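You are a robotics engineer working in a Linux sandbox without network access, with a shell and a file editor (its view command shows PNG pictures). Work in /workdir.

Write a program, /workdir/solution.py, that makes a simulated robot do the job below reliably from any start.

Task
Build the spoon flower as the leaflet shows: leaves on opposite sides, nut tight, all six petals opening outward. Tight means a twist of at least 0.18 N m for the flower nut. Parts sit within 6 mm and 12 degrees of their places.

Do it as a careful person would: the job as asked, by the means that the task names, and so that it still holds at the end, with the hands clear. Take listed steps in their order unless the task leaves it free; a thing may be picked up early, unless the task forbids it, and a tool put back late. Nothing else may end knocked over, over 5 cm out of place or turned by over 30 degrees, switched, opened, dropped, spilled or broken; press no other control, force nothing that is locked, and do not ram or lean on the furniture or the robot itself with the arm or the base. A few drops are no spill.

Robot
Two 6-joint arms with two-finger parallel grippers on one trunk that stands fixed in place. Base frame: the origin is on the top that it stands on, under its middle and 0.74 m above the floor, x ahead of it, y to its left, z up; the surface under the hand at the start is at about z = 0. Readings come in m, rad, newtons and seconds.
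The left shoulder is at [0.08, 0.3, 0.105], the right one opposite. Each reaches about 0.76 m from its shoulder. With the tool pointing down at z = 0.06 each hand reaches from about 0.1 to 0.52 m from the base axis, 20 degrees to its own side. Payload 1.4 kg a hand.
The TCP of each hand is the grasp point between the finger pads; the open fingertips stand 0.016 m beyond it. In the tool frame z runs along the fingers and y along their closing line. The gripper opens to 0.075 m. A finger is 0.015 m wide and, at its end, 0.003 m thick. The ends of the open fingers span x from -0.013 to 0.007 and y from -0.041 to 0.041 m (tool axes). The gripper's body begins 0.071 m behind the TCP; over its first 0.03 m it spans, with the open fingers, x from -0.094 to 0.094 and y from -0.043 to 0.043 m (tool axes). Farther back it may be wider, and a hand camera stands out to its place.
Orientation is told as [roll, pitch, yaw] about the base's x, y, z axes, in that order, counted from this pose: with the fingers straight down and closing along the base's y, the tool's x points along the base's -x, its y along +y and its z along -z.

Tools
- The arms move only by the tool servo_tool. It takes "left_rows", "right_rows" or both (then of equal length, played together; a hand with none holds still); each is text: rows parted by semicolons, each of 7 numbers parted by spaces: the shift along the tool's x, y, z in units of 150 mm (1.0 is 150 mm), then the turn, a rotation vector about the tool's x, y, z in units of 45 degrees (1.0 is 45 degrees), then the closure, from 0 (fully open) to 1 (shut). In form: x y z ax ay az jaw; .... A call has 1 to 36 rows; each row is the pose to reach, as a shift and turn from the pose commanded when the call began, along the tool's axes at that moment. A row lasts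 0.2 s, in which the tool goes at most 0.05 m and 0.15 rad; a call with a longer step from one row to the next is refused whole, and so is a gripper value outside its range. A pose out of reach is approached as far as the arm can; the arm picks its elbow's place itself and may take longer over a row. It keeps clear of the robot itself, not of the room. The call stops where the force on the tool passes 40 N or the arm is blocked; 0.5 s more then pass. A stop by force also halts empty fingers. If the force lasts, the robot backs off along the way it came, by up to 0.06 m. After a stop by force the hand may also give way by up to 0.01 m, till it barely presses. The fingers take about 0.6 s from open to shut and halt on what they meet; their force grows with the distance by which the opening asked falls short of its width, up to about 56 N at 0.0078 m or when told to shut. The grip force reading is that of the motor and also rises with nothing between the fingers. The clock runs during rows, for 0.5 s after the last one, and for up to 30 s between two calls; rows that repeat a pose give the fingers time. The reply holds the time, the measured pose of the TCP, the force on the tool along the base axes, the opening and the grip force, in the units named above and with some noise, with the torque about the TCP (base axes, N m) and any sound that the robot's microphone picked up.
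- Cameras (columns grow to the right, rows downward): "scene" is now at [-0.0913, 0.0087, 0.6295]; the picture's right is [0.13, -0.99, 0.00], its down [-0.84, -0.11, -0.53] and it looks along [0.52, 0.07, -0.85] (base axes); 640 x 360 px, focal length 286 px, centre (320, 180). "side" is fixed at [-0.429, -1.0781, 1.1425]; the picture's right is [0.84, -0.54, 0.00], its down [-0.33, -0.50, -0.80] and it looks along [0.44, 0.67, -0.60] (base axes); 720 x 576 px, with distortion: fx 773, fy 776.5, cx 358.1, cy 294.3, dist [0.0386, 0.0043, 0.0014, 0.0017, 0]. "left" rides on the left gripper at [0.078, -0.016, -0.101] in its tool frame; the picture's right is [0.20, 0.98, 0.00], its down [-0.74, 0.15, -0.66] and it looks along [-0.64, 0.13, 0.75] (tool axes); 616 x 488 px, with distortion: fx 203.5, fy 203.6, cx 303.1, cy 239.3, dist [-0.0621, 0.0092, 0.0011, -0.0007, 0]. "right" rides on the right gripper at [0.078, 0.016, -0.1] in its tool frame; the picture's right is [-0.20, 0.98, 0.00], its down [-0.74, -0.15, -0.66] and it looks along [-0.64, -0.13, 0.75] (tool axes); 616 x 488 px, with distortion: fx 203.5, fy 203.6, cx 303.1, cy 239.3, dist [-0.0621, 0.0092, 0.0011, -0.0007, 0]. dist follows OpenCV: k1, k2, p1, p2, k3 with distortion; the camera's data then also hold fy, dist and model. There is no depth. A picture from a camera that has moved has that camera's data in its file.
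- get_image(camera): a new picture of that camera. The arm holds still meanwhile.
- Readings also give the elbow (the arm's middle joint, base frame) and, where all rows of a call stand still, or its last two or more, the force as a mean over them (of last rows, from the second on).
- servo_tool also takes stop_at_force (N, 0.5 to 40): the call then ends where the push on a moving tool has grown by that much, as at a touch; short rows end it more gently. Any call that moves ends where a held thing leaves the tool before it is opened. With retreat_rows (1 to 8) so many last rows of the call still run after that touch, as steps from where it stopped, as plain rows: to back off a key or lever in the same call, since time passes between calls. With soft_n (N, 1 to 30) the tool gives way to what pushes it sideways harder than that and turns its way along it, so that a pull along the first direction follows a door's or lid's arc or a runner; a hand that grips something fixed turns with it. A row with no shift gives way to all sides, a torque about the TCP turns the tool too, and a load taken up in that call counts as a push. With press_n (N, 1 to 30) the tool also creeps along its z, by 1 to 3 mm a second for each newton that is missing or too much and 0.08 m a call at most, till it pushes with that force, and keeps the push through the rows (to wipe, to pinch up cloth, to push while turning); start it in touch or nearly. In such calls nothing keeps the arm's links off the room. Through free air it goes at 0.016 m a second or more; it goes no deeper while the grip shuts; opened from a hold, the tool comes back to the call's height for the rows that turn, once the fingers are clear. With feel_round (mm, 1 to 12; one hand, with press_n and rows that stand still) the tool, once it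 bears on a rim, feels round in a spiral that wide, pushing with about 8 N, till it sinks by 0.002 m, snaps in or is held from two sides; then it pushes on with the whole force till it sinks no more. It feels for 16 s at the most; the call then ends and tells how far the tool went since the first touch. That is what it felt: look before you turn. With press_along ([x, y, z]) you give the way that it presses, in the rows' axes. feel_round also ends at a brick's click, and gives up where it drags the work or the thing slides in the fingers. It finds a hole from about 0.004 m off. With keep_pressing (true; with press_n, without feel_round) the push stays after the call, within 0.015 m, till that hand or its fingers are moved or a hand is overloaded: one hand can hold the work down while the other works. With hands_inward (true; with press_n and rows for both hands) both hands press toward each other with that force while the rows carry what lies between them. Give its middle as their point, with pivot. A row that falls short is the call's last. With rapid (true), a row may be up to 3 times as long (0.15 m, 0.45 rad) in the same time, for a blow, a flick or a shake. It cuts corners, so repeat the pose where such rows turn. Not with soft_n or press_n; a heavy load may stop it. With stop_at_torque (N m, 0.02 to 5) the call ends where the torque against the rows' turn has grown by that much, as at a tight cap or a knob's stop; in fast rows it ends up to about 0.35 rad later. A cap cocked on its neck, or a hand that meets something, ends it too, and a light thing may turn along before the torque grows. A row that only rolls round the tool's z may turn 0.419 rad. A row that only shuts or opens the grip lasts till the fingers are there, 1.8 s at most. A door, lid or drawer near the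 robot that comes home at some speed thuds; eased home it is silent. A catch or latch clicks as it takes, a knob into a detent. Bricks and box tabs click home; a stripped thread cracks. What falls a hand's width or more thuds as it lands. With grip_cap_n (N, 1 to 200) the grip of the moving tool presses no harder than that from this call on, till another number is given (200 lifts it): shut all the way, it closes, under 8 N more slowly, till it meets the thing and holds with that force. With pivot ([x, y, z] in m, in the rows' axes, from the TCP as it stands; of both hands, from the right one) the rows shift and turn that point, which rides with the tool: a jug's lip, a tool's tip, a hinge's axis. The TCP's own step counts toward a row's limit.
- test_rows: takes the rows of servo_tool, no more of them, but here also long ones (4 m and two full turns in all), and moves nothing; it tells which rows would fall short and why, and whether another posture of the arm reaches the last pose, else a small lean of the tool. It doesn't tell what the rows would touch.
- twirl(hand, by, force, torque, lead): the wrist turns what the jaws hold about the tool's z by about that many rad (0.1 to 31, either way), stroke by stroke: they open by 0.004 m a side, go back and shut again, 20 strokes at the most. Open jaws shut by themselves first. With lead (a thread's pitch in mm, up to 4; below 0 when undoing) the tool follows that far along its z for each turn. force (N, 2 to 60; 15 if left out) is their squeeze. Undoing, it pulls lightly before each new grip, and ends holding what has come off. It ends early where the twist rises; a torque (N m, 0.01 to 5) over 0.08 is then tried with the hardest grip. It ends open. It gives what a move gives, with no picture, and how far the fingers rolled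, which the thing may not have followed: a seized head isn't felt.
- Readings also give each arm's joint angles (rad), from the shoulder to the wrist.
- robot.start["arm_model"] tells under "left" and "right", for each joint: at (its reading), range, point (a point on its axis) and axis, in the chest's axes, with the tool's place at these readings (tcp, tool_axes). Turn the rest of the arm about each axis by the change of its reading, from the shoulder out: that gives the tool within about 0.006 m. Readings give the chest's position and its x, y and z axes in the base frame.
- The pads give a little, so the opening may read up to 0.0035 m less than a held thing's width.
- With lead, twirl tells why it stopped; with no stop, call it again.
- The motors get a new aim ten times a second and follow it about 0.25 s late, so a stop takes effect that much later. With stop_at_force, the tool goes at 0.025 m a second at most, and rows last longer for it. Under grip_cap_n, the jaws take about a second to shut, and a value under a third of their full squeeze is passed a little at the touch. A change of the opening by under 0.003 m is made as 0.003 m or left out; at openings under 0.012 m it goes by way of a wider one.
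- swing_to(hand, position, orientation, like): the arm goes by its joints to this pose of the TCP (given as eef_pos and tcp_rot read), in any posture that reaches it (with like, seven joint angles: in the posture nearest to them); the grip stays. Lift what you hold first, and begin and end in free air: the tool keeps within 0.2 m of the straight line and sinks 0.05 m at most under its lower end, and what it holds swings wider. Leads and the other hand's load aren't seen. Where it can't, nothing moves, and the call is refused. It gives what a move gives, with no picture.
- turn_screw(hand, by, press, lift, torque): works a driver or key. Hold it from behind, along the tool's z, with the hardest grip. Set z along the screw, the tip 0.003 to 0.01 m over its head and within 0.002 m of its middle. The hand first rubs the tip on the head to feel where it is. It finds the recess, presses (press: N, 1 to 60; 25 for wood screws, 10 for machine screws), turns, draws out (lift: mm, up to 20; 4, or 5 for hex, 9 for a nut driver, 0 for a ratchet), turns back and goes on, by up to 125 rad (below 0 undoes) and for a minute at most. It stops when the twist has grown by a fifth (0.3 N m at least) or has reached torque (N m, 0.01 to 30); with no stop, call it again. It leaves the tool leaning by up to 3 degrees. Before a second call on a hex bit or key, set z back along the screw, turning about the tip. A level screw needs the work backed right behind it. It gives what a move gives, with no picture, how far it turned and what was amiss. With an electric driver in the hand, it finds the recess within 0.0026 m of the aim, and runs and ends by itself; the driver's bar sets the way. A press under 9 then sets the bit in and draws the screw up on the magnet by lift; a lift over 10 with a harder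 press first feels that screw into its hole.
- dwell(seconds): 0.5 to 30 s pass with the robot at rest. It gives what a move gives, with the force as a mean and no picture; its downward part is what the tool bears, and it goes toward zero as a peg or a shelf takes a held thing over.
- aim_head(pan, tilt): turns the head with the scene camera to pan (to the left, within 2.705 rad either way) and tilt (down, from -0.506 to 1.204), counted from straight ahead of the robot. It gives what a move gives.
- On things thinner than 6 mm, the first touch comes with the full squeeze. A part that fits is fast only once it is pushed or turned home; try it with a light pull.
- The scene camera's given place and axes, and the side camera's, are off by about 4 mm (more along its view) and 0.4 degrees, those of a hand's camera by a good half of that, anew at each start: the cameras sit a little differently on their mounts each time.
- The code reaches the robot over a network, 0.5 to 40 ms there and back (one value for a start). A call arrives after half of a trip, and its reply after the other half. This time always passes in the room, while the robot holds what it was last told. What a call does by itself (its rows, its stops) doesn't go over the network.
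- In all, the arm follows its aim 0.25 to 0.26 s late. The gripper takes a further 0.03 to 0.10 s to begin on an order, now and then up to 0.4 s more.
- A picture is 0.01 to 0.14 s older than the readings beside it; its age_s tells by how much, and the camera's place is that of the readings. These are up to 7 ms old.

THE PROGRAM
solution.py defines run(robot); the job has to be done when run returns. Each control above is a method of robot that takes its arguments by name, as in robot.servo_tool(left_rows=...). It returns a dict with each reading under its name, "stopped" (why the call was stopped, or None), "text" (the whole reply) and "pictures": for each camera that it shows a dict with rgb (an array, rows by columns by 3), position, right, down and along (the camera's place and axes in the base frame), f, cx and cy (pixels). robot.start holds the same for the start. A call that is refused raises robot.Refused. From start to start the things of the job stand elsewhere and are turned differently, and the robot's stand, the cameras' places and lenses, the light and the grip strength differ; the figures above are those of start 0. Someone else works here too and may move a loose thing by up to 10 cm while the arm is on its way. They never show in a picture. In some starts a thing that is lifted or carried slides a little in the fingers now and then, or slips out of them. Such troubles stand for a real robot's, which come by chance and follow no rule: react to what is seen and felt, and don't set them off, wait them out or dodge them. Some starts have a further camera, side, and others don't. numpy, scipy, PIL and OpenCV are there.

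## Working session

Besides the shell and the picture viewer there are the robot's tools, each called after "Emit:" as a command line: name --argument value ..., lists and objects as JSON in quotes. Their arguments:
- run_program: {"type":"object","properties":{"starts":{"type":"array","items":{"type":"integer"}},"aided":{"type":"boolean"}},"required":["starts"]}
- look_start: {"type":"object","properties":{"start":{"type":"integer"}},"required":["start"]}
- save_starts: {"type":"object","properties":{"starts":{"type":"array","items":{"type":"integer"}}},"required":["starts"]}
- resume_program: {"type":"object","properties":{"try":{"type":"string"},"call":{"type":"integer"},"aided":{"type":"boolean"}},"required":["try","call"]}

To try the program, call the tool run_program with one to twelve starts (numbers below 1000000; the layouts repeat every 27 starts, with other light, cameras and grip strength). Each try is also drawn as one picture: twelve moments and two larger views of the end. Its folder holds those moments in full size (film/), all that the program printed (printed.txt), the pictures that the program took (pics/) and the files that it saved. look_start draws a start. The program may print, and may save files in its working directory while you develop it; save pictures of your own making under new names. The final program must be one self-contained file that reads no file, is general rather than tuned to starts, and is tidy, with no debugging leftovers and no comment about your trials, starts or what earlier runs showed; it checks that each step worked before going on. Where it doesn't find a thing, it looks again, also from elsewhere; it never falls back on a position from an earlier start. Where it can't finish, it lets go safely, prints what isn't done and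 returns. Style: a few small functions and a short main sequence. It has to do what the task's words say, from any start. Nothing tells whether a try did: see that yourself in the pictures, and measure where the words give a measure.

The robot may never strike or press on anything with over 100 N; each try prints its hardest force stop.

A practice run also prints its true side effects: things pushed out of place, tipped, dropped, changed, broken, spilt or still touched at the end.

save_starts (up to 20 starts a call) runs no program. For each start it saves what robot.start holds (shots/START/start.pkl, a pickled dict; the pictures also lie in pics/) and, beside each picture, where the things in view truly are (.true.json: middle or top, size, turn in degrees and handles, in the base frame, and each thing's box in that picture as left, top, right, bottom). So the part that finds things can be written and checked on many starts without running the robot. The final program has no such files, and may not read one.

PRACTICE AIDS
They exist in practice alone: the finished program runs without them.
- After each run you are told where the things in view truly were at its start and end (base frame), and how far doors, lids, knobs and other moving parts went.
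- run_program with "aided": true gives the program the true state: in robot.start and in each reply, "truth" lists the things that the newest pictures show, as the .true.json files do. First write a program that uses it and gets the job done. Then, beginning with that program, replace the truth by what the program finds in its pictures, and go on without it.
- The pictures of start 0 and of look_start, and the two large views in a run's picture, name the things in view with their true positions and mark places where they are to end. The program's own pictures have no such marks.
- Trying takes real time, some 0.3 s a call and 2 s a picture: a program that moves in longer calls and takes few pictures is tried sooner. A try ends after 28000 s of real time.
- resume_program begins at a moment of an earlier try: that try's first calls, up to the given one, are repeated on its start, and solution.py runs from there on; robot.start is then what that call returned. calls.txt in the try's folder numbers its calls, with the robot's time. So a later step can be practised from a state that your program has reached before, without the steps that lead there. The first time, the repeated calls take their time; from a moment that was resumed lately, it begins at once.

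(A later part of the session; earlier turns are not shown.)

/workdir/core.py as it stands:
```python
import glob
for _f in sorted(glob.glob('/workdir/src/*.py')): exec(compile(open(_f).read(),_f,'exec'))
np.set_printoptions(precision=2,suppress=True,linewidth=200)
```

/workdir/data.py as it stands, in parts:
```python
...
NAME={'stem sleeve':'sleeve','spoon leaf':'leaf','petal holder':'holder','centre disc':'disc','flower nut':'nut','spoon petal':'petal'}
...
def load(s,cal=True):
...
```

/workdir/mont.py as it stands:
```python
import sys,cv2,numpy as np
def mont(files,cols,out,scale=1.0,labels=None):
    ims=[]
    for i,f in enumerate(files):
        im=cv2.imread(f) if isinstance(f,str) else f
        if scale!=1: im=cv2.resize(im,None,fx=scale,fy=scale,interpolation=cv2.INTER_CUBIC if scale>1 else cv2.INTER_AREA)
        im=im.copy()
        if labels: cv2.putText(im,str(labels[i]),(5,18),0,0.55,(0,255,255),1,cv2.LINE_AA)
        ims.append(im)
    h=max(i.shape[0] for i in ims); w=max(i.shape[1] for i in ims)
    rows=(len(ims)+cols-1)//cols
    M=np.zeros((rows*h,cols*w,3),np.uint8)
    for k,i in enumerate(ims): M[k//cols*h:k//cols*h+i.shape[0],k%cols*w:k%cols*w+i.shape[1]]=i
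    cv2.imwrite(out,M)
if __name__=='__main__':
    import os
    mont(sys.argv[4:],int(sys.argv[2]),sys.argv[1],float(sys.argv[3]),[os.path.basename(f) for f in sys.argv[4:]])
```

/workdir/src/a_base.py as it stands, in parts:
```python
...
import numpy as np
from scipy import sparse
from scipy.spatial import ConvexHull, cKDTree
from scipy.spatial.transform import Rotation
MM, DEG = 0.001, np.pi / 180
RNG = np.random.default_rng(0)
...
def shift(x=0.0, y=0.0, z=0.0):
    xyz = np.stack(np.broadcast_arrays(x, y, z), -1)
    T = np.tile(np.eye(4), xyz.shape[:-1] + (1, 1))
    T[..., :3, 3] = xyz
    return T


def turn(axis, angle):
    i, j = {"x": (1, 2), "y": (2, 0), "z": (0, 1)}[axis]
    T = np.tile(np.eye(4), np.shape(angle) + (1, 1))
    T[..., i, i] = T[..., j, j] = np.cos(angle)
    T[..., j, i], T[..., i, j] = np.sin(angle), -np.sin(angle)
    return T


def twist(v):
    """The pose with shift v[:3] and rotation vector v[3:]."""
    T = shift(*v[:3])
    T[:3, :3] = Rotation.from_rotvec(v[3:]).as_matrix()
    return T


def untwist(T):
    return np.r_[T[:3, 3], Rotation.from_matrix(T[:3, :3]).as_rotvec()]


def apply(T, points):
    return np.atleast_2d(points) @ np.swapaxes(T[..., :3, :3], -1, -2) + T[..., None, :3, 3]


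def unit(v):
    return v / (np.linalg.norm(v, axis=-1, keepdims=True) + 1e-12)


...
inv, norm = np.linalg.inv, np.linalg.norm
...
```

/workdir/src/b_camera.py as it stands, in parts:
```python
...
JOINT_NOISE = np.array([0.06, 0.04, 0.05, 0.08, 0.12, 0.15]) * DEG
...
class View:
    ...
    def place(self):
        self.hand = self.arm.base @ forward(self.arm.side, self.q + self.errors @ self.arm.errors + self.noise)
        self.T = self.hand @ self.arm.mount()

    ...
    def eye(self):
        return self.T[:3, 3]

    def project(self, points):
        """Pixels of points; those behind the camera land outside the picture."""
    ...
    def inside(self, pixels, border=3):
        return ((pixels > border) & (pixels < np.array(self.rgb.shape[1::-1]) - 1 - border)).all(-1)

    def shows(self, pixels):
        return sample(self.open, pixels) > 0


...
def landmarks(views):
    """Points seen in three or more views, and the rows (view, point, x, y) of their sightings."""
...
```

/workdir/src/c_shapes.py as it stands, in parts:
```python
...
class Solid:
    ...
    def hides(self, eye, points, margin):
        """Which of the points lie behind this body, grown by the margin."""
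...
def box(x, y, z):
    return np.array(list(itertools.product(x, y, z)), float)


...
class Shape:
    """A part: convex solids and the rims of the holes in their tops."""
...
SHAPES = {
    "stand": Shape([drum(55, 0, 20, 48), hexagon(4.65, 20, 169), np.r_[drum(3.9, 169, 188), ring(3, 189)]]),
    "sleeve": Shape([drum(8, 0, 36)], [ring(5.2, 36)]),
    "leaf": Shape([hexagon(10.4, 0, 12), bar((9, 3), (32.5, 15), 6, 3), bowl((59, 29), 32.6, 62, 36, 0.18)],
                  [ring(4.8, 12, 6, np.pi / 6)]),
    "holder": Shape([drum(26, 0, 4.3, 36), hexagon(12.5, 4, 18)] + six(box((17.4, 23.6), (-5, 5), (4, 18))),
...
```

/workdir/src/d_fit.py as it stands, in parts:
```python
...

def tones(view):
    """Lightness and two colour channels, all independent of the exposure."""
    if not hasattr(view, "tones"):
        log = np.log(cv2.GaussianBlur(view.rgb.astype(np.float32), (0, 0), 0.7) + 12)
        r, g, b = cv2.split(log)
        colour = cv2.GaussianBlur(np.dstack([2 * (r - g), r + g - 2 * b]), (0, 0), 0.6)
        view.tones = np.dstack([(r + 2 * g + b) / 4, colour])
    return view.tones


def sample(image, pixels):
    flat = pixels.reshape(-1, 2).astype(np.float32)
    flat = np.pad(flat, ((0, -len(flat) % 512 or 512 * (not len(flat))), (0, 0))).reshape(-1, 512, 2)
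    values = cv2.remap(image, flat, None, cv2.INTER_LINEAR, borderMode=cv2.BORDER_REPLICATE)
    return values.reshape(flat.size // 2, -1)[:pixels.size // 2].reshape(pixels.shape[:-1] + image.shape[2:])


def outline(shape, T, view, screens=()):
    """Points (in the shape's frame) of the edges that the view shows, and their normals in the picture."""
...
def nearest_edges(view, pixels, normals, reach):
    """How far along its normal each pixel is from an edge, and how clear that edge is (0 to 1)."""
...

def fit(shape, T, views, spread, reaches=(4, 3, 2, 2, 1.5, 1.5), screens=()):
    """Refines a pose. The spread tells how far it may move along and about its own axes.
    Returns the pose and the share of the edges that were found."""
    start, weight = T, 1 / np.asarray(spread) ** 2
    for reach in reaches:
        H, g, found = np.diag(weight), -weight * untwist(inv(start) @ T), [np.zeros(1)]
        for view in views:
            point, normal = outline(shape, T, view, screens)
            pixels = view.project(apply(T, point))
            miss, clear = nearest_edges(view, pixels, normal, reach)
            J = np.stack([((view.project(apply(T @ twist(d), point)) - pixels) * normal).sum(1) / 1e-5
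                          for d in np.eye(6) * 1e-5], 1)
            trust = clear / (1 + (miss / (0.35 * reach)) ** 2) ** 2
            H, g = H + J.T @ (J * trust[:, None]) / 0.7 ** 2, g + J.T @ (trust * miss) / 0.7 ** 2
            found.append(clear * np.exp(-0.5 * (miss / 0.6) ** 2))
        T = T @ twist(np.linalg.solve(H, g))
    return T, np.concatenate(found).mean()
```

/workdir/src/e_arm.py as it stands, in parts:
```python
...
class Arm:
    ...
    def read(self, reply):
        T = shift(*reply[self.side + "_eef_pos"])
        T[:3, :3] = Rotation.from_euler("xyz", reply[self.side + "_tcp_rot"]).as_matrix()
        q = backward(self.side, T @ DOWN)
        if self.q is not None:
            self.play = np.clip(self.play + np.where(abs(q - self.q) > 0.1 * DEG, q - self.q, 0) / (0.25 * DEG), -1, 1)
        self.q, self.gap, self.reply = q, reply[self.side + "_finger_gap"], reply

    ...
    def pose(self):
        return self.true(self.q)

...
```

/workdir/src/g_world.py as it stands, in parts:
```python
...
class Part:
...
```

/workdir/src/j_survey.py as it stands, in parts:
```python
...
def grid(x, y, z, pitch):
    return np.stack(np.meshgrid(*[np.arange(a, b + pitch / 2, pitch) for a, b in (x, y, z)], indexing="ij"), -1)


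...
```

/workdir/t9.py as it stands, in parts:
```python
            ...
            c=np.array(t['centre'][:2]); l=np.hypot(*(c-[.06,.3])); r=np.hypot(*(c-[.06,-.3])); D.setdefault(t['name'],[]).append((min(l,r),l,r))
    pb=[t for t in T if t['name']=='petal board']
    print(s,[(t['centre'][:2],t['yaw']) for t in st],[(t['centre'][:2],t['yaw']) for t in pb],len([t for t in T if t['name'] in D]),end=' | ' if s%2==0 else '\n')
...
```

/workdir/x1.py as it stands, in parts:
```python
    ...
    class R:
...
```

View /workdir/v/a.png

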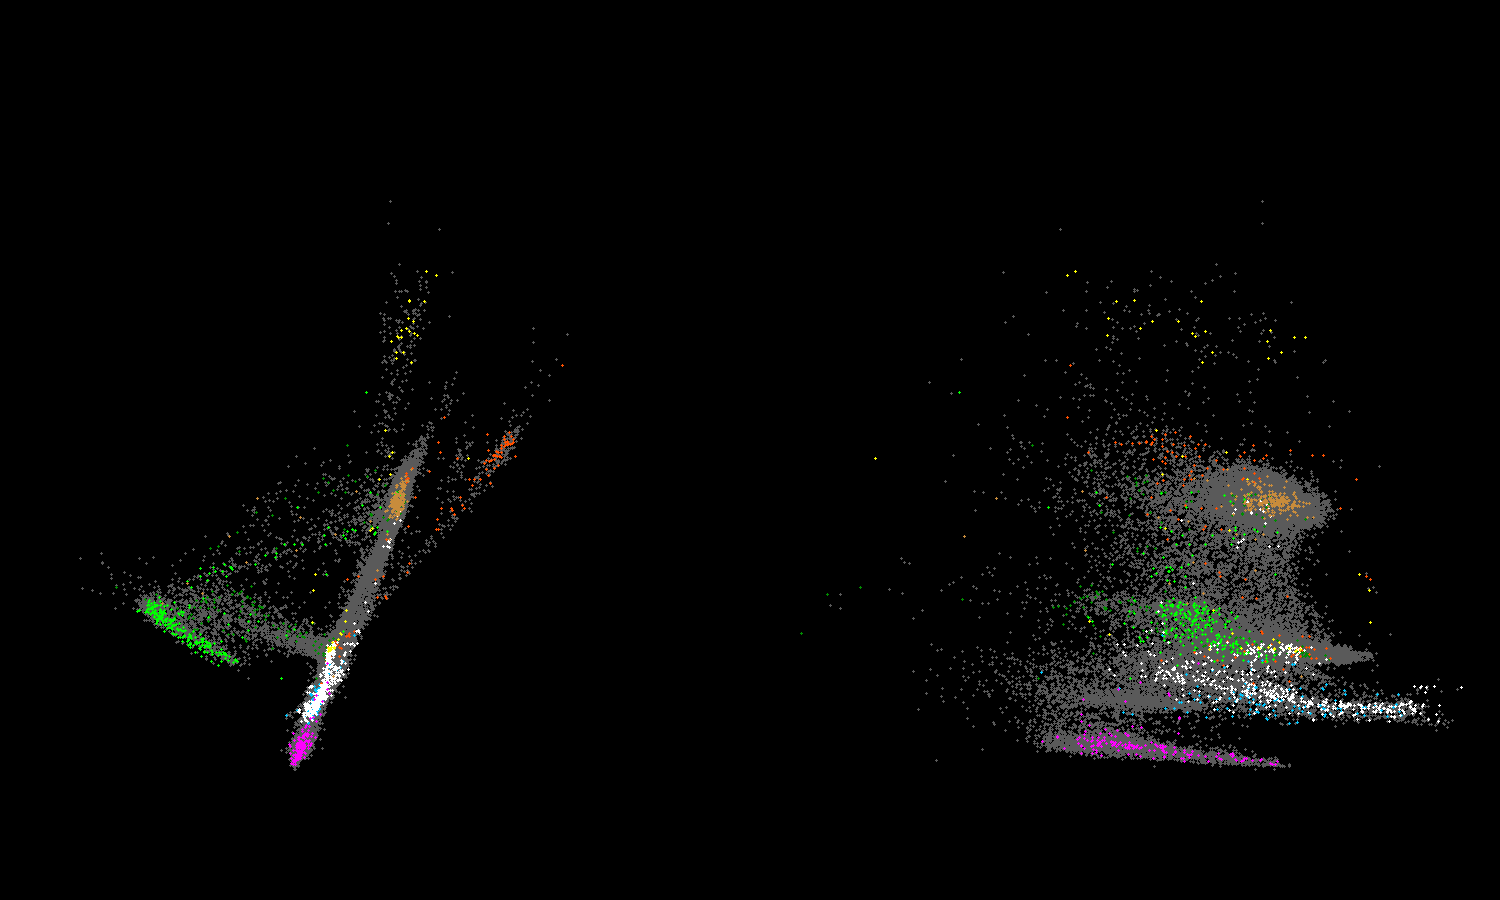

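```bash
cd /workdir; python3 - <<'E'
p='src/d_fit.py'; s=open(p).read()
a=s.index('def fit(')
s=s[:a]+'''def fit(shape, T, views, spread, reaches=(4, 3, 2, 2, 1.5, 1.5), screens=(), loose=0.7 * MM):
    """Refines a pose. The spread tells how far it may move along and about its own axes. Each camera may
    be off by loose across its ray, and by much more along it, since a thing's size tells little of its distance.
    Returns the pose and the share of the edges that were found."""
    n, start = len(views), T
    rays = [unit(T[:3, 3] - view.eye) for view in views]
    weight = block_diag(np.diag(1 / np.asarray(spread) ** 2), *[inv(loose ** 2 * np.eye(3) + 1e-4 * np.outer(r, r)) for r in rays])
    offsets = np.zeros((n, 3))
    for reach in reaches:
        H, g, found = weight.copy(), -weight @ np.r_[untwist(inv(start) @ T), offsets.ravel()], [np.zeros(1)]
        for k, view in enumerate(views):
            S = shift(*offsets[k]) @ T
            point, normal = outline(shape, T, view, screens)
            pixels = view.project(apply(S, point))
            miss, clear = nearest_edges(view, pixels, normal, reach)
            J = np.zeros((len(point), len(g)))
            J[:, :6] = ((view.project(apply(S @ NUDGES, point)) - pixels) * normal).sum(-1).T / 1e-5
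            J[:, 6 + 3 * k:9 + 3 * k] = J[:, :3] @ T[:3, :3].T
            trust = clear / (1 + (miss / (0.35 * reach)) ** 2) ** 2 / 0.7 ** 2
            H, g = H + J.T @ (J * trust[:, None]), g + J.T @ (trust * miss)
            found.append(clear * np.exp(-0.5 * (miss / 0.6) ** 2))
        change = np.linalg.solve(H, g)
        T, offsets = T @ twist(change[:6]), offsets + change[6:].reshape(n, 3)
    return T, np.concatenate(found).mean()
'''
s=s.replace('def tones(view):','NUDGES = np.array([twist(d) for d in np.eye(6) * 1e-5])\n\n\ndef tones(view):')
open(p,'w').write(s)
p='src/a_base.py'; s=open(p).read()
s=s.replace('from scipy import sparse\n','from scipy import ndimage, sparse\nfrom scipy.linalg import block_diag\n')
open(p,'w').write(s)
p='src/c_shapes.py'; s=open(p).read()
s=s.replace('''    "sleeve": Shape(''','''    "petal board": Shape([box((-135, 135), (-75, 75), (0, 10))]),
    "stem board": Shape([box((-140, 140), (-85, 85), (0, 10))]),
    "sleeve": Shape(''')
open(p,'w').write(s)
E
cat > src/k_find.py <<'E'
# ---------------------------------------------------------------- finding things

# Colours, as two channels less those of the bench.
COLOURS = {"bench": (0, 0), "wood": (0.34, 0.75), "green": (-0.65, 0.15), "orange": (0.8, 0.95), "yellow": (0.35, 1.5),
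           "steel": (-0.07, -0.22), "slate": (-0.15, -0.48)}
# Each kind of thing: its colour, how many there are and the pitches in which it can lie.
KINDS = {"stand": ("slate", 1, [0]), "stem board": ("wood", 1, [0]), "petal board": ("wood", 1, [0]),
         "holder": ("steel", 1, [0]), "petal": ("steel", 6, [58, -130]), "leaf": ("green", 2, [20]),
         "sleeve": ("green", 3, [0, 90]), "disc": ("orange", 1, [0]), "nut": ("yellow", 1, [0])}
PITCH = 3 * MM


def colours(view, cells):
    """The number of each pixel's colour; the bench's own colour is read at the cells."""
    pixels = view.project(cells)
    tone = sample(tones(view), pixels)[view.shows(pixels)]
    usual = np.median(tone, 0)
    for width in 3, 2, 1.5, 1, 1:
        usual = tone[np.argsort((abs(tone - usual) / [0.5, 0.1, 0.15]).max(1))[:int(len(tone) * 0.2 * width) + 1]].mean(0)
    return norm((tones(view) - usual)[:, :, None, 1:] - np.float32(list(COLOURS.values())), axis=-1).argmin(-1).astype(np.uint8)


class Votes:
    """For each small cell above the bench, the share of the cameras that see it in each colour."""

    def __init__(self, views, end):
        self.cells = grid((-0.05, 0.7), (end - 0.9, end + 0.03), (0, 0.06), PITCH).astype(np.float32)
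        self.share = np.zeros((len(COLOURS),) + self.cells.shape[:-1], np.float32)
        for view in views:
            view.colours = colours(view, self.cells[30:180:3, 50:-10:3, 0])
            pixels = view.project(self.cells)
            weight = view.shows(pixels) / np.maximum(norm(self.cells - view.eye, axis=-1), 0.25) ** 3
            seen = sample(view.colours, pixels.round())
            for k, share in enumerate(self.share):
                share += weight * (seen == k)
        self.share /= self.share.sum(0) + 10

    def at(self, colour, points):
        index = np.moveaxis((points - self.cells[0, 0, 0]) / PITCH, -1, 0)
        return ndimage.map_coordinates(self.share[list(COLOURS).index(colour)], index, order=1, mode="nearest")

    def peaks(self, kind):
        """Places where the kind's colour stands out in a patch of about its size."""
        colour, count, _ = KINDS[kind]
        size = np.sort(np.ptp(SHAPES[kind].points, axis=0))[0 if kind == "stand" else 1] / PITCH / 3.5
        share = self.share[list(COLOURS).index(colour)]
        patch = ndimage.gaussian_filter(share, (size, size, 1)) - ndimage.gaussian_filter(share, (2 * size, 2 * size, 1))
        top = patch.max(2)
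        i, j = np.nonzero((top == ndimage.maximum_filter(top, int(2 * size) + 1)) & (top > 0.025))
        best = np.argsort(-top[i, j])[:2 * count + 6]
        return self.cells[i, j, patch[i, j].argmax(1)][best].astype(float)


@functools.cache
def probes(kind):
    """Points on a thing, and others just around it."""
    skin = SHAPES[kind].skin
    skin = skin[skin[:, 2] < (0.021 if kind == "stand" else 1)]
    around = skin[RNG.integers(len(skin), size=3000)] + unit(RNG.normal(size=(3000, 3))) * 9 * MM
    around = around[cKDTree(skin).query(around)[0] > 6 * MM]
    around = around[~np.any([solid.hides(np.zeros(3), around, 0) & (apply(np.eye(4), around) @ solid.planes[:, :3].T + solid.planes[:, 3] < 0).all(1) for solid in SHAPES[kind].solids], 0)]
    return RNG.permutation(skin)[:150], around[:150]


def guesses(votes, kind, place):
    """Poses near the place that suit the votes, with how well they do."""
    colour, _, pitches = KINDS[kind]
    shape, (on, around), found = SHAPES[kind], probes(kind), []
    size = np.ptp(shape.points[:, :2], axis=0).max()
    for pitch in pitches:
        lean = turn("y", pitch * DEG)
        low = apply(lean, shape.points)[:, 2].min()
        lean = shift(*-apply(lean, on).mean(0)[:2], -low) @ lean
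        tries = RNG.uniform(-1, 1, (400, 4)) * [size / 6, size / 6, 8 * MM, np.pi] + [*place[:2], 8 * MM, 0]
        for scale in 0.5, 0.25, 0.12, 0:
            tries[:, 2] = tries[:, 2].clip(0, 0.05 * (size < 0.1))
            T = shift(*tries[:, :3].T) @ turn("z", tries[:, 3]) @ lean
            merit = votes.at(colour, apply(T, on)).mean(1) - votes.at(colour, apply(T, around)).mean(1)
            order = np.argsort(-merit)
            tries = tries[order[:25]].repeat(8, 0) + RNG.normal(0, scale, (200, 4)) * [size / 12, size / 12, 8 * MM, 0.6]
        found.append((merit[order[0]], T[order[0]]))
    return found


def nearest_views(views, point, count=8):
    return sorted((v for v in views if v.shows(v.project(point))), key=lambda v: norm(v.eye - point))[:count]
E
cat > t15.py <<'E'
from data import *
from mont import mont
import sys
ims=[]
for s in map(int,sys.argv[1:]):
    w,V,truth=load(s); t=time.time(); Q=Votes(V,w.end); print(s,time.time()-t)
    pal=np.array([(60,60,60),(60,120,170),(0,255,0),(0,0,255),(0,255,255),(255,255,255),(255,0,0)])
    for z in (3,7): ims.append(np.einsum('cxy,ck->xyk',Q.share[...,z],pal)[::-1,::-1].astype(np.uint8))
    for k in KINDS:
        t=time.time(); out=[]
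        for p in Q.peaks(k):
            for m,T in guesses(Q,k,p):
                c=apply(T,SHAPES[k].middle)[0]; vs=nearest_views(V,c)
                if m<0.1 or len(vs)<2: continue
                T2,sc=fit(SHAPES[k],T,vs,[8*MM]*3+[10*DEG]*3,(5,4,3,2,2,1.5,1.5)); c=apply(T2,SHAPES[k].middle)[0]
                tt=[t for t in truth if NAME.get(t['name'],t['name'].replace(' parts','').replace('flower ',''))==k]; d=min([c-t['centre'] for t in tt],key=norm,default=c)
                out.append((round(m,2),round(sc,2),(d/MM).round().astype(int).tolist() if norm(d)<0.03 else '-'))
        print(k,round(time.time()-t,1),' '.join(f'{a:.2f}/{b:.2f}{c}'.replace(' ','') for a,b,c in sorted(out,key=lambda o:-o[0])[:14]))
mont(ims,2,'v/a.png',2)
E
python3 t15.py 2 24
```

```text
2 6.363431215286255
stand 0.6 0.20/0.28[-1,2,-2]
stem board 1.1 0.19/0.54[24,-5,-13] 0.18/0.10- 0.18/0.14- 0.15/0.10- 0.10/0.11-
petal board 1.0 0.19/0.12- 0.16/0.09- 0.15/0.12- 0.15/0.16-
holder 1.2 0.42/0.47[-5,-8,-4] 0.41/0.19- 0.35/0.23- 0.35/0.19- 0.35/0.22- 0.33/0.16- 0.30/0.16- 0.30/0.20-
petal 2.3 0.36/0.52[0,-1,2] 0.36/0.28[-19,-15,14] 0.34/0.33[4,3,12] 0.33/0.37[3,-1,3] 0.33/0.55[5,-4,11] 0.31/0.24- 0.31/0.31[7,-22,-1] 0.31/0.48[9,0,14] 0.31/0.31[5,5,16] 0.30/0.24[28,-3,5] 0.30/0.25[9,-3,10] 0.30/0.17- 0.28/0.31- 0.28/0.15-
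leaf 0.6 0.26/0.51[2,-3,0] 0.26/0.57[-3,-5,-5] 0.20/0.19[-15,-25,-3] 0.15/0.25- 0.12/0.17-
sleeve 1.5 0.44/0.57[3,-2,2] 0.43/0.35- 0.43/0.53[-2,-1,2] 0.42/0.40- 0.37/0.31- 0.34/0.28- 0.33/0.26[-4,-18,9] 0.31/0.55[-3,-1,-4] 0.30/0.29[-5,0,10] 0.29/0.48[-4,-15,-3] 0.29/0.19- 0.29/0.28- 0.27/0.26- 0.26/0.29-
disc 0.4 0.41/0.67[3,-7,-4] 0.11/0.27-
nut 0.6 0.38/0.80[-1,2,4] 0.31/0.32- 0.26/0.26- 0.24/0.25- 0.24/0.27- 0.23/0.31- 0.23/0.26- 0.21/0.29-
24 5.559179306030273
stand 0.5 0.22/0.25[12,-3,-2]
stem board 0.9 0.19/0.12- 0.18/0.11- 0.15/0.13- 0.12/0.12-
petal board 1.0 0.16/0.08- 0.16/0.10- 0.13/0.10- 0.12/0.15-
holder 1.4 0.44/0.47[11,0,-2] 0.42/0.20- 0.40/0.22- 0.36/0.20- 0.31/0.24- 0.30/0.14- 0.30/0.14- 0.16/0.17-
petal 2.6 0.38/0.73[9,7,-9] 0.38/0.63[8,4,4] 0.37/0.49[10,4,4] 0.36/0.27[-2,-18,4] 0.35/0.38[7,3,-4] 0.32/0.47[7,7,-5] 0.32/0.37[28,-3,-10] 0.30/0.51[9,8,3] 0.28/0.16[3,21,-7] 0.27/0.25- 0.27/0.29- 0.25/0.40[6,3,-1] 0.24/0.23- 0.24/0.30-
leaf 0.7 0.21/0.47[13,7,-7] 0.19/0.19[-1,-14,-16] 0.18/0.33[7,12,-3] 0.16/0.21-
sleeve 1.7 0.44/0.55[6,3,-1] 0.41/0.54[8,1,-2] 0.34/0.32- 0.33/0.36[11,1,5] 0.32/0.40- 0.32/0.31- 0.28/0.29- 0.28/0.27- 0.26/0.28- 0.25/0.28- 0.23/0.33- 0.22/0.14[7,2,2] 0.21/0.26- 0.20/0.15[7,3,8]
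disc 0.4 0.44/0.59[13,3,-11] 0.12/0.33-
nut 0.7 0.35/0.66[7,2,-2] 0.30/0.34- 0.29/0.27- 0.27/0.33- 0.25/0.33- 0.25/0.33- 0.24/0.34- 0.20/0.29-
```

View /workdir/v/a.png

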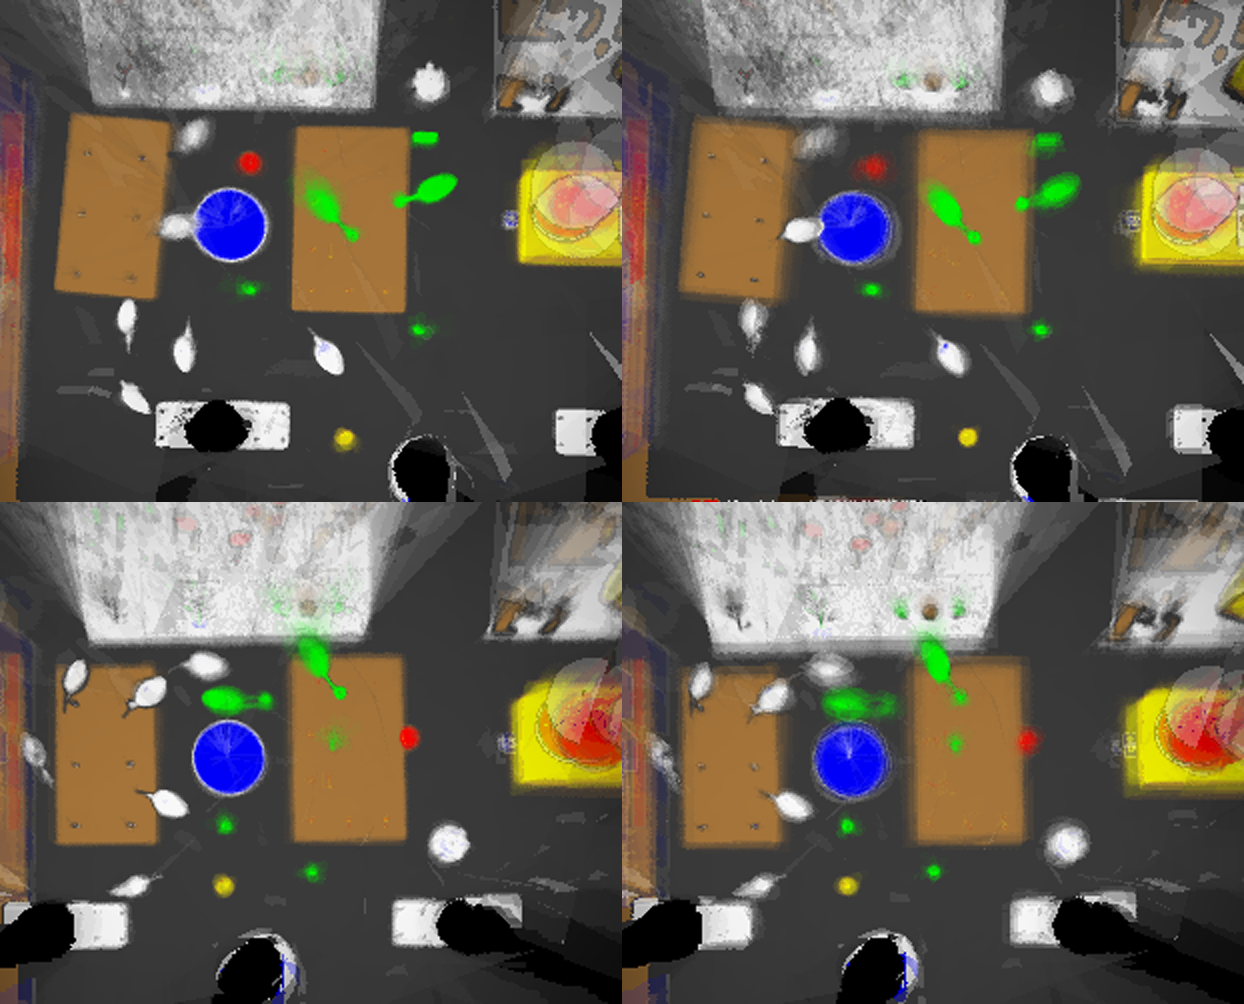

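```bash
cd /workdir; python3 - <<'E'
p='src/k_find.py'; s=open(p).read()
a=s.index('@functools.cache\ndef probes'); b=s.index('def nearest_views')
s=s[:a]+'''@functools.cache
def probes(kind, pitch):
    """The pose of a thing that lies at the origin in that pitch, points just inside its outline and others just outside."""
    lean = turn("y", pitch * DEG)
    skin = apply(lean, SHAPES[kind].skin)
    origin = shift(*-skin[:, :2].mean(0), -skin[:, 2].min())
    skin = apply(origin, skin)
    skin = skin[skin[:, 2] < (0.021 if kind == "stand" else 1)]
    width, seen = np.ptp(skin[:, 1]), skin[RNG.integers(len(skin), size=9000)]
    step = unit(RNG.normal(size=seen.shape) * [1, 1, 0]) * RNG.uniform(6 * MM, 6 * MM + width / 5, (len(seen), 1))
    outside = cKDTree(skin[:, :2]).query((seen + step)[:, :2])[0] > 4 * MM
    return origin @ lean, seen[outside][:150], (seen + step)[outside][:150]


def guess(votes, kind, pitch, place, yaw):
    """The pose near that place and yaw that best suits the votes, and how well it does."""
    colour, (lying, inside, outside) = KINDS[kind][0], probes(kind, pitch)
    size = np.ptp(inside[:, :2], axis=0).max()
    tries = RNG.uniform(-1, 1, (300, 4)) * [size / 5, size / 5, 10 * MM, np.pi / 2] + [*place[:2], 6 * MM, yaw]
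    for scale in 0.7, 0.4, 0.2, 0.1, 0:
        tries[:, 2] = tries[:, 2].clip(-4 * MM, 0.05 * (size < 0.1))
        T = shift(*tries[:, :3].T) @ turn("z", tries[:, 3])
        merit = (votes.at(colour, apply(T, inside)) - votes.at(colour, apply(T, outside))).mean(1)
        order = np.argsort(-merit)
        tries = tries[order[:20]].repeat(8, 0) + RNG.normal(0, scale, (160, 4)) * [size / 12, size / 12, 8 * MM, 0.4]
    return T[order[0]] @ lying, merit[order[0]]


def candidates(votes, views, kind):
    """Things of that kind that the views may show, the likeliest first."""
    found = []
    for place, pitch in itertools.product(votes.peaks(kind), KINDS[kind][2]):
        for yaw in (0, np.pi) if kind in ("petal", "leaf") else (0,):
            T, merit = guess(votes, kind, pitch, place, yaw)
            near = nearest_views(views, place)
            if merit > 0.15 and len(near) > 1:
                T, edges = fit(SHAPES[kind], T, near, [8 * MM] * 3 + [10 * DEG] * 3, (5, 4, 3, 2, 2, 1.5, 1.5), loose=1.2 * MM)
                found.append((edges * (0.5 + merit), Part(kind, T), merit, edges))
    return sorted(found, key=lambda each: -each[0])


'''+s[b:]
open(p,'w').write(s)
E
cat > t15.py <<'E'
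from data import *
import sys
def kind(t): return NAME.get(t['name'],t['name'].replace(' parts','').replace('flower ',''))
for s in map(int,sys.argv[1:]):
    w,V,truth=load(s); t0=time.time(); Q=Votes(V,w.end); A=[];B=[];K=[]
    for k in KINDS:
        out=[]; got=[]
        for sc,p,m,e in candidates(Q,V,k):
            c=p.middle; d=min([c-t['centre'] for t in truth if kind(t)==k],key=norm,default=c); dup=any(norm(c-g)<0.03 for g in got); got.append(c)
            if not dup:
                out.append(f"{m:.2f}/{e:.2f}{'+' if norm(d)<0.025 else '-'}")
                if norm(d)<0.025: A.append(c);B.append(c-d);K.append(k)
        print(' ',k,' '.join(out[:KINDS[k][1]+2]),end=';')
    A,B=np.array(A),np.array(B); R=Rotation.align_vectors(A-A.mean(0),B-B.mean(0))[0]; r=A-A.mean(0)-R.apply(B-B.mean(0))
    print('\n',s,round(time.time()-t0),'shift',(A-B).mean(0)/MM,'rot',R.as_rotvec()/DEG,'scale',round((A-A.mean(0))[:,:2].std()/(B-B.mean(0))[:,:2].std(),4),'res',np.median(abs(r),0)/MM,[(k,(x/MM).round().tolist()) for k,x in zip(K,r) if norm(x)>4*MM])
E
export OMP_NUM_THREADS=1 OPENBLAS_NUM_THREADS=1; python3 t15.py 2 7 14 19 > /tmp/a & python3 t15.py 22 24 11 > /tmp/b; wait; cat /tmp/a /tmp/b
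```

```text
  stand 0.40/0.31+;  stem board 0.76/0.80+ 0.46/0.46- 0.16/0.39-;  petal board 0.77/0.74+ 0.66/0.54- 0.21/0.36-;  holder 0.62/0.43+ 0.46/0.24- 0.37/0.22-;  petal 0.62/0.59+ 0.47/0.64+ 0.43/0.60+ 0.49/0.47+ 0.41/0.36- 0.37/0.36- 0.46/0.32- 0.32/0.37+;  leaf 0.60/0.61+ 0.41/0.44+ 0.36/0.25- 0.25/0.25-;  sleeve 0.59/0.77+ 0.43/0.56+ 0.43/0.48+ 0.42/0.38- 0.42/0.37-;  disc 0.55/0.67+;  nut 0.44/0.80+ 0.42/0.33- 0.23/0.34-;
 2 21 shift [ 1.84 -3.37 -3.07] rot [-0.09  2.14 -1.11] scale 1.0005 res [0.69 0.49 2.93] [('stand', [4.0, -0.0, -0.0]), ('stem board', [-0.0, -0.0, -6.0]), ('petal board', [0.0, 1.0, -6.0]), ('holder', [-0.0, -0.0, 6.0]), ('petal', [-1.0, -0.0, 12.0]), ('petal', [-6.0, 1.0, -3.0]), ('leaf', [2.0, 2.0, -9.0]), ('nut', [-1.0, 0.0, -5.0])]
  stand 0.40/0.35+;  stem board 0.73/0.78+ 0.48/0.43- 0.34/0.25-;  petal board 0.69/0.66- 0.58/0.47- 0.17/0.29-;  holder 0.80/0.41+ 0.34/0.19- 0.35/0.18-;  petal 0.54/0.65+ 0.48/0.67+ 0.51/0.61+ 0.45/0.54+ 0.35/0.46- 0.36/0.35- 0.29/0.36- 0.30/0.34-;  leaf 0.66/0.74+ 0.27/0.45+ 0.31/0.29- 0.26/0.25-;  sleeve 0.52/0.83+ 0.41/0.71+ 0.39/0.64+ 0.55/0.31- 0.34/0.37-;  disc 0.59/0.60+ 0.20/0.16- 0.18/0.16-;  nut 0.52/0.66- 0.30/0.34- 0.21/0.37-;
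 7 22 shift [-17.03   6.68   2.47] rot [1.12 0.59 0.98] scale 1.0025 res [1.28 1.42 3.05] [('stand', [4.0, 2.0, -8.0]), ('stem board', [-1.0, 0.0, -6.0]), ('holder', [0.0, -2.0, 5.0]), ('petal', [9.0, 2.0, 11.0]), ('leaf', [-1.0, 0.0, -9.0])]
  stand 0.43/0.31+;  stem board 0.65/0.75+ 0.44/0.41- 0.23/0.35-;  petal board 0.75/0.70- 0.62/0.49- 0.20/0.32-;  holder 0.66/0.42+ 0.50/0.18- 0.34/0.20-;  petal 0.57/0.65- 0.53/0.63+ 0.53/0.57+ 0.41/0.55- 0.54/0.46+ 0.20/0.42- 0.40/0.32- 0.29/0.35-;  leaf 0.68/0.72+ 0.39/0.57- 0.22/0.22- 0.30/0.19-;  sleeve 0.39/0.65- 0.37/0.40- 0.47/0.33- 0.39/0.32- 0.46/0.28-;  disc 0.60/0.74+ 0.26/0.16- 0.21/0.14-;  nut 0.46/0.85+ 0.27/0.37- 0.18/0.39-;
 14 20 shift [  5.53 -14.23   2.2 ] rot [-1.53  1.75 -2.85] scale 1.0007 res [0.49 0.58 3.58] [('stem board', [-0.0, 0.0, -11.0]), ('holder', [1.0, 1.0, -7.0]), ('petal', [-0.0, -1.0, 10.0]), ('sleeve', [-2.0, -0.0, 13.0]), ('sleeve', [-0.0, -1.0, 6.0])]
  stand 0.45/0.31+;  stem board 0.78/0.82+ 0.41/0.41- 0.26/0.33-;  petal board 0.64/0.65+ 0.65/0.57- 0.21/0.32-;  holder 0.46/0.44+ 0.34/0.22- 0.33/0.22-;  petal 0.58/0.67+ 0.60/0.54+ 0.54/0.50+ 0.39/0.53+ 0.32/0.56+ 0.37/0.38- 0.26/0.40- 0.29/0.36-;  leaf 0.66/0.68+ 0.65/0.63+ 0.28/0.28- 0.33/0.25-;  sleeve 0.38/0.57+ 0.39/0.53+ 0.49/0.44- 0.29/0.42+ 0.38/0.34-;  disc 0.55/0.74+ 0.19/0.40- 0.27/0.17-;  nut 0.52/0.69+ 0.28/0.39- 0.27/0.38-;
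 19 18 shift [ 5.21 -9.22 -4.06] rot [ 0.17  1.05 -1.97] scale 1.0082 res [1.37 1.46 1.42] [('stand', [1.0, 7.0, -0.0]), ('stem board', [1.0, -2.0, -9.0]), ('petal board', [-2.0, 1.0, -6.0]), ('petal', [-2.0, 0.0, 12.0]), ('sleeve', [2.0, -2.0, 5.0]), ('disc', [2.0, -3.0, -2.0])]
  stand 0.41/0.29+;  stem board 0.66/0.80+ 0.48/0.53- 0.22/0.24-;  petal board 0.70/0.72+ 0.66/0.54- 0.24/0.31-;  holder 0.80/0.57+ 0.30/0.22- 0.29/0.18-;  petal 0.35/0.62+ 0.33/0.59+ 0.32/0.56+ 0.32/0.38- 0.26/0.39+ 0.32/0.35- 0.36/0.29- 0.22/0.34+;  leaf 0.43/0.52+ 0.32/0.33- 0.23/0.32- 0.17/0.29-;  sleeve 0.45/0.67+ 0.44/0.65+ 0.42/0.59+ 0.32/0.37- 0.33/0.36-;  disc 0.53/0.73+ 0.23/0.21-;  nut 0.33/0.74+ 0.35/0.23- 0.27/0.25-;
 22 21 shift [18.16  0.68 -1.38] rot [ 0.03  1.49 -0.48] scale 0.9938 res [0.46 0.94 2.18] [('stand', [-1.0, 6.0, -2.0]), ('stem board', [0.0, 1.0, -5.0]), ('petal board', [3.0, 2.0, -4.0]), ('petal', [1.0, 1.0, 6.0]), ('petal', [1.0, -4.0, 6.0]), ('petal', [-9.0, -14.0, -6.0])]
  stand 0.46/0.26+;  stem board 0.70/0.81+ 0.37/0.35- 0.25/0.32-;  petal board 0.64/0.69+ 0.65/0.38- 0.35/0.30-;  holder 0.73/0.48+ 0.36/0.23- 0.42/0.20-;  petal 0.47/0.72+ 0.48/0.63+ 0.55/0.50+ 0.33/0.60+ 0.29/0.57+ 0.34/0.37- 0.27/0.35- 0.31/0.32+;  leaf 0.55/0.72+ 0.41/0.49- 0.23/0.34- 0.29/0.26-;  sleeve 0.44/0.60+ 0.39/0.61+ 0.29/0.52+ 0.29/0.44- 0.38/0.35-;  disc 0.55/0.57+;  nut 0.36/0.74+ 0.30/0.33- 0.25/0.35-;
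 24 19 shift [ 9.19  3.6  -6.74] rot [0.15 0.99 0.48] scale 1.0127 res [1.8  1.98 2.01] [('stand', [1.0, -6.0, 1.0]), ('stem board', [0.0, -2.0, -6.0]), ('petal board', [-2.0, 2.0, -7.0]), ('petal', [2.0, -1.0, 13.0]), ('petal', [-2.0, 3.0, 2.0]), ('petal', [-3.0, 4.0, 1.0]), ('petal', [8.0, 2.0, -3.0])]
  stand 0.40/0.36+;  stem board 0.77/0.77+ 0.40/0.33- 0.17/0.28-;  petal board 0.68/0.66+ 0.72/0.50- 0.17/0.27-;  holder 0.79/0.42+ 0.36/0.24- 0.25/0.26-;  petal 0.49/0.66+ 0.37/0.57+ 0.37/0.43+ 0.33/0.41+ 0.33/0.34- 0.50/0.28- 0.29/0.35- 0.46/0.26-;  leaf 0.70/0.78+ 0.64/0.68+ 0.30/0.30- 0.35/0.26-;  sleeve 0.41/0.58+ 0.44/0.53+ 0.36/0.55+ 0.57/0.33- 0.50/0.30-;  disc 0.54/0.65+ 0.16/0.28- 0.20/0.25-;  nut 0.42/0.76+ 0.16/0.44- 0.28/0.36-;
 11 19 shift [ 3.39 -3.2  -0.71] rot [ 0.77  2.04 -1.49] scale 1.0017 res [0.44 0.23 4.56] [('stand', [3.0, 0.0, -4.0]), ('stem board', [-0.0, 0.0, -6.0]), ('petal board', [-0.0, 0.0, -8.0]), ('holder', [-1.0, -0.0, 5.0]), ('petal', [-1.0, -1.0, 7.0]), ('petal', [0.0, -0.0, 11.0]), ('leaf', [-1.0, -0.0, -5.0]), ('sleeve', [-0.0, 0.0, 5.0]), ('nut', [-1.0, 1.0, -7.0])]
```

```bash
cd /workdir; cat > t16.py <<'E'
from data import *
import core,sys
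for s in (2,7,14,19,22,24,11):
    w,V,truth=load(s); print(s,len(w.points))
    for a in w.arms: print('  ',a.errors[:6]/DEG,a.errors[6:12]/DEG,round(a.errors[12],2),a.errors[13:16]/MM,a.errors[16:]/DEG)
    print('   noise/sigma',np.sqrt(np.mean([(v.noise/JOINT_NOISE)**2 for v in V],0)))
    P,seen=landmarks(V); cam=seen[:,0].astype(int); pt=seen[:,1].astype(int); r=np.bincount(pt,cam<10)>0; l=np.bincount(pt,cam>=10)>0
    print('   shared',(r&l).sum(),'per view',np.bincount(cam,minlength=24))
E
python3 t16.py
```

```text
2 424
   [-1.21  0.21 -0.88 -1.3  -0.25  2.3 ] [0.08 0.01 0.06 0.1  0.04 0.31] 1.22 [ 1.61  2.21 -1.36] [ 0.2  -0.   -0.02]
   [-1.4   0.08 -0.2   1.28 -0.95  1.65] [ 0.12  0.07 -0.    0.12  0.12  0.21] 1.1 [-1.72  1.73  1.73] [-0.02 -0.05  0.07]
   noise/sigma [0.82 0.58 0.71 0.91 0.95 1.46]
   shared 362 per view [ 63   6   5   3 165  67 220  19 217  77 131  36  31   0 148  83  17   0  18  22   5  85 234  91]
7 627
   [ 1.17 -0.03 -0.94  3.6  -1.03 -2.8 ] [ 0.15  0.07  0.06  0.13  0.09 -0.01] 1.62 [-0.35  1.15 -3.71] [ 0.38  0.06 -0.01]
   [ 1.66  0.32 -0.78  0.63  0.84 -1.16] [ 0.1   0.07 -0.04  0.13  0.14  0.04] 0.79 [0.56 0.34 1.45] [-0.11  0.07 -0.14]
   noise/sigma [1.37 0.87 0.72 0.92 1.92 3.57]
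   shared 480 per view [151 221  32  42  88  27  33 218 266 229 103 180  83 222 149   0 216  18  16 311   2  17 159 184]
14 624
   [-2.01 -0.32 -1.29 -4.25  2.52 -1.8 ] [0.12 0.08 0.04 0.11 0.09 0.5 ] 1.36 [-0.98 -2.33  3.71] [-0.02 -0.19 -0.14]
   [-2.78 -0.77  0.46  0.52 -0.1  -3.2 ] [0.11 0.08 0.03 0.11 0.13 0.13] 1.07 [ 0.32  1.32 -1.1 ] [-0.03  0.1  -0.11]
   noise/sigma [0.63 1.39 1.65 1.67 1.31 1.67]
   shared 493 per view [ 33   5 106 113 159   8 224 170 164 165 132  34 212 217 189 230 106  55 184   0  13 125   9  94]
19 453
   [-2.5  -0.56 -2.27 -1.66 -1.59 -1.  ] [ 0.26  0.09  0.08 -0.07  0.23  0.32] 1.74 [-1.26 -0.59 -1.67] [ 0.4  -0.28 -0.22]
   [-1.97 -1.14  1.13 -0.7  -1.35 -2.16] [0.04 0.13 0.14 0.2  0.38 0.4 ] 1.48 [ 3.04  3.2  -2.48] [0.23 0.29 0.05]
   noise/sigma [1.37 1.52 1.27 2.98 2.05 1.96]
   shared 394 per view [ 25   3  75  71 107   0 218 157 142 133  18  23 149 155 112 145  74  35 129   0  11 106   3  86]
22 474
   [-0.58  0.46 -1.26 -2.93 -0.91  0.01] [ 0.14  0.    0.04  0.13 -0.16  0.37] 0.4 [ 3.28 -2.77  1.35] [-0.26  0.16  0.18]
   [-0.77  0.31 -1.01 -2.06  0.08  2.31] [ 0.15  0.09 -0.    0.18  0.12  0.22] 1.17 [ 3.61 -0.18  0.75] [-0.16  0.19  0.03]
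   noise/sigma [0.58 0.64 1.03 1.46 2.32 3.3 ]
   shared 330 per view [ 80 152  41  43  68 139  71 159 242 211   3 122   0   0 163  44  64 108  80  84 156  10  14 103]
24 543
   [ 1.08 -0.19 -0.2  -1.92  0.69  0.82] [ 0.18  0.07 -0.03  0.04  0.53  0.58] 1.77 [-3.5   1.83 -4.78] [-0.26  0.07  0.12]
   [ 0.74  0.52 -1.18 -2.12  0.69  0.92] [0.06 0.   0.1  0.22 0.39 0.25] 1.0 [ 4.21  1.06 -1.59] [0.3  0.21 0.01]
   noise/sigma [1.35 1.61 1.28 1.95 2.01 2.46]
   shared 476 per view [ 98   6  78  75 165   1 225 161 181 121 101  29 178 231 178 174 112  27 186   2   8 116   4  85]
11 500
   [-2.13 -0.3  -0.89 -0.93 -2.17  0.12] [0.15 0.07 0.01 0.1  0.04 0.11] 2.03 [ 0.91  0.61 -1.08] [ 0.01 -0.03  0.03]
   [-1.4  -0.25  0.6   2.8   0.93  1.34] [ 0.16  0.08 -0.04  0.16  0.12  0.24] 1.33 [ 0.38 -0.86  0.41] [ 0.26  0.04 -0.02]
   noise/sigma [0.46 0.78 0.89 0.99 0.71 0.94]
   shared 371 per view [114 171   4  44 107  37  72 153 223 145 178  54 144   2 108 198   4   2 162   4 122  31 174  73]
```

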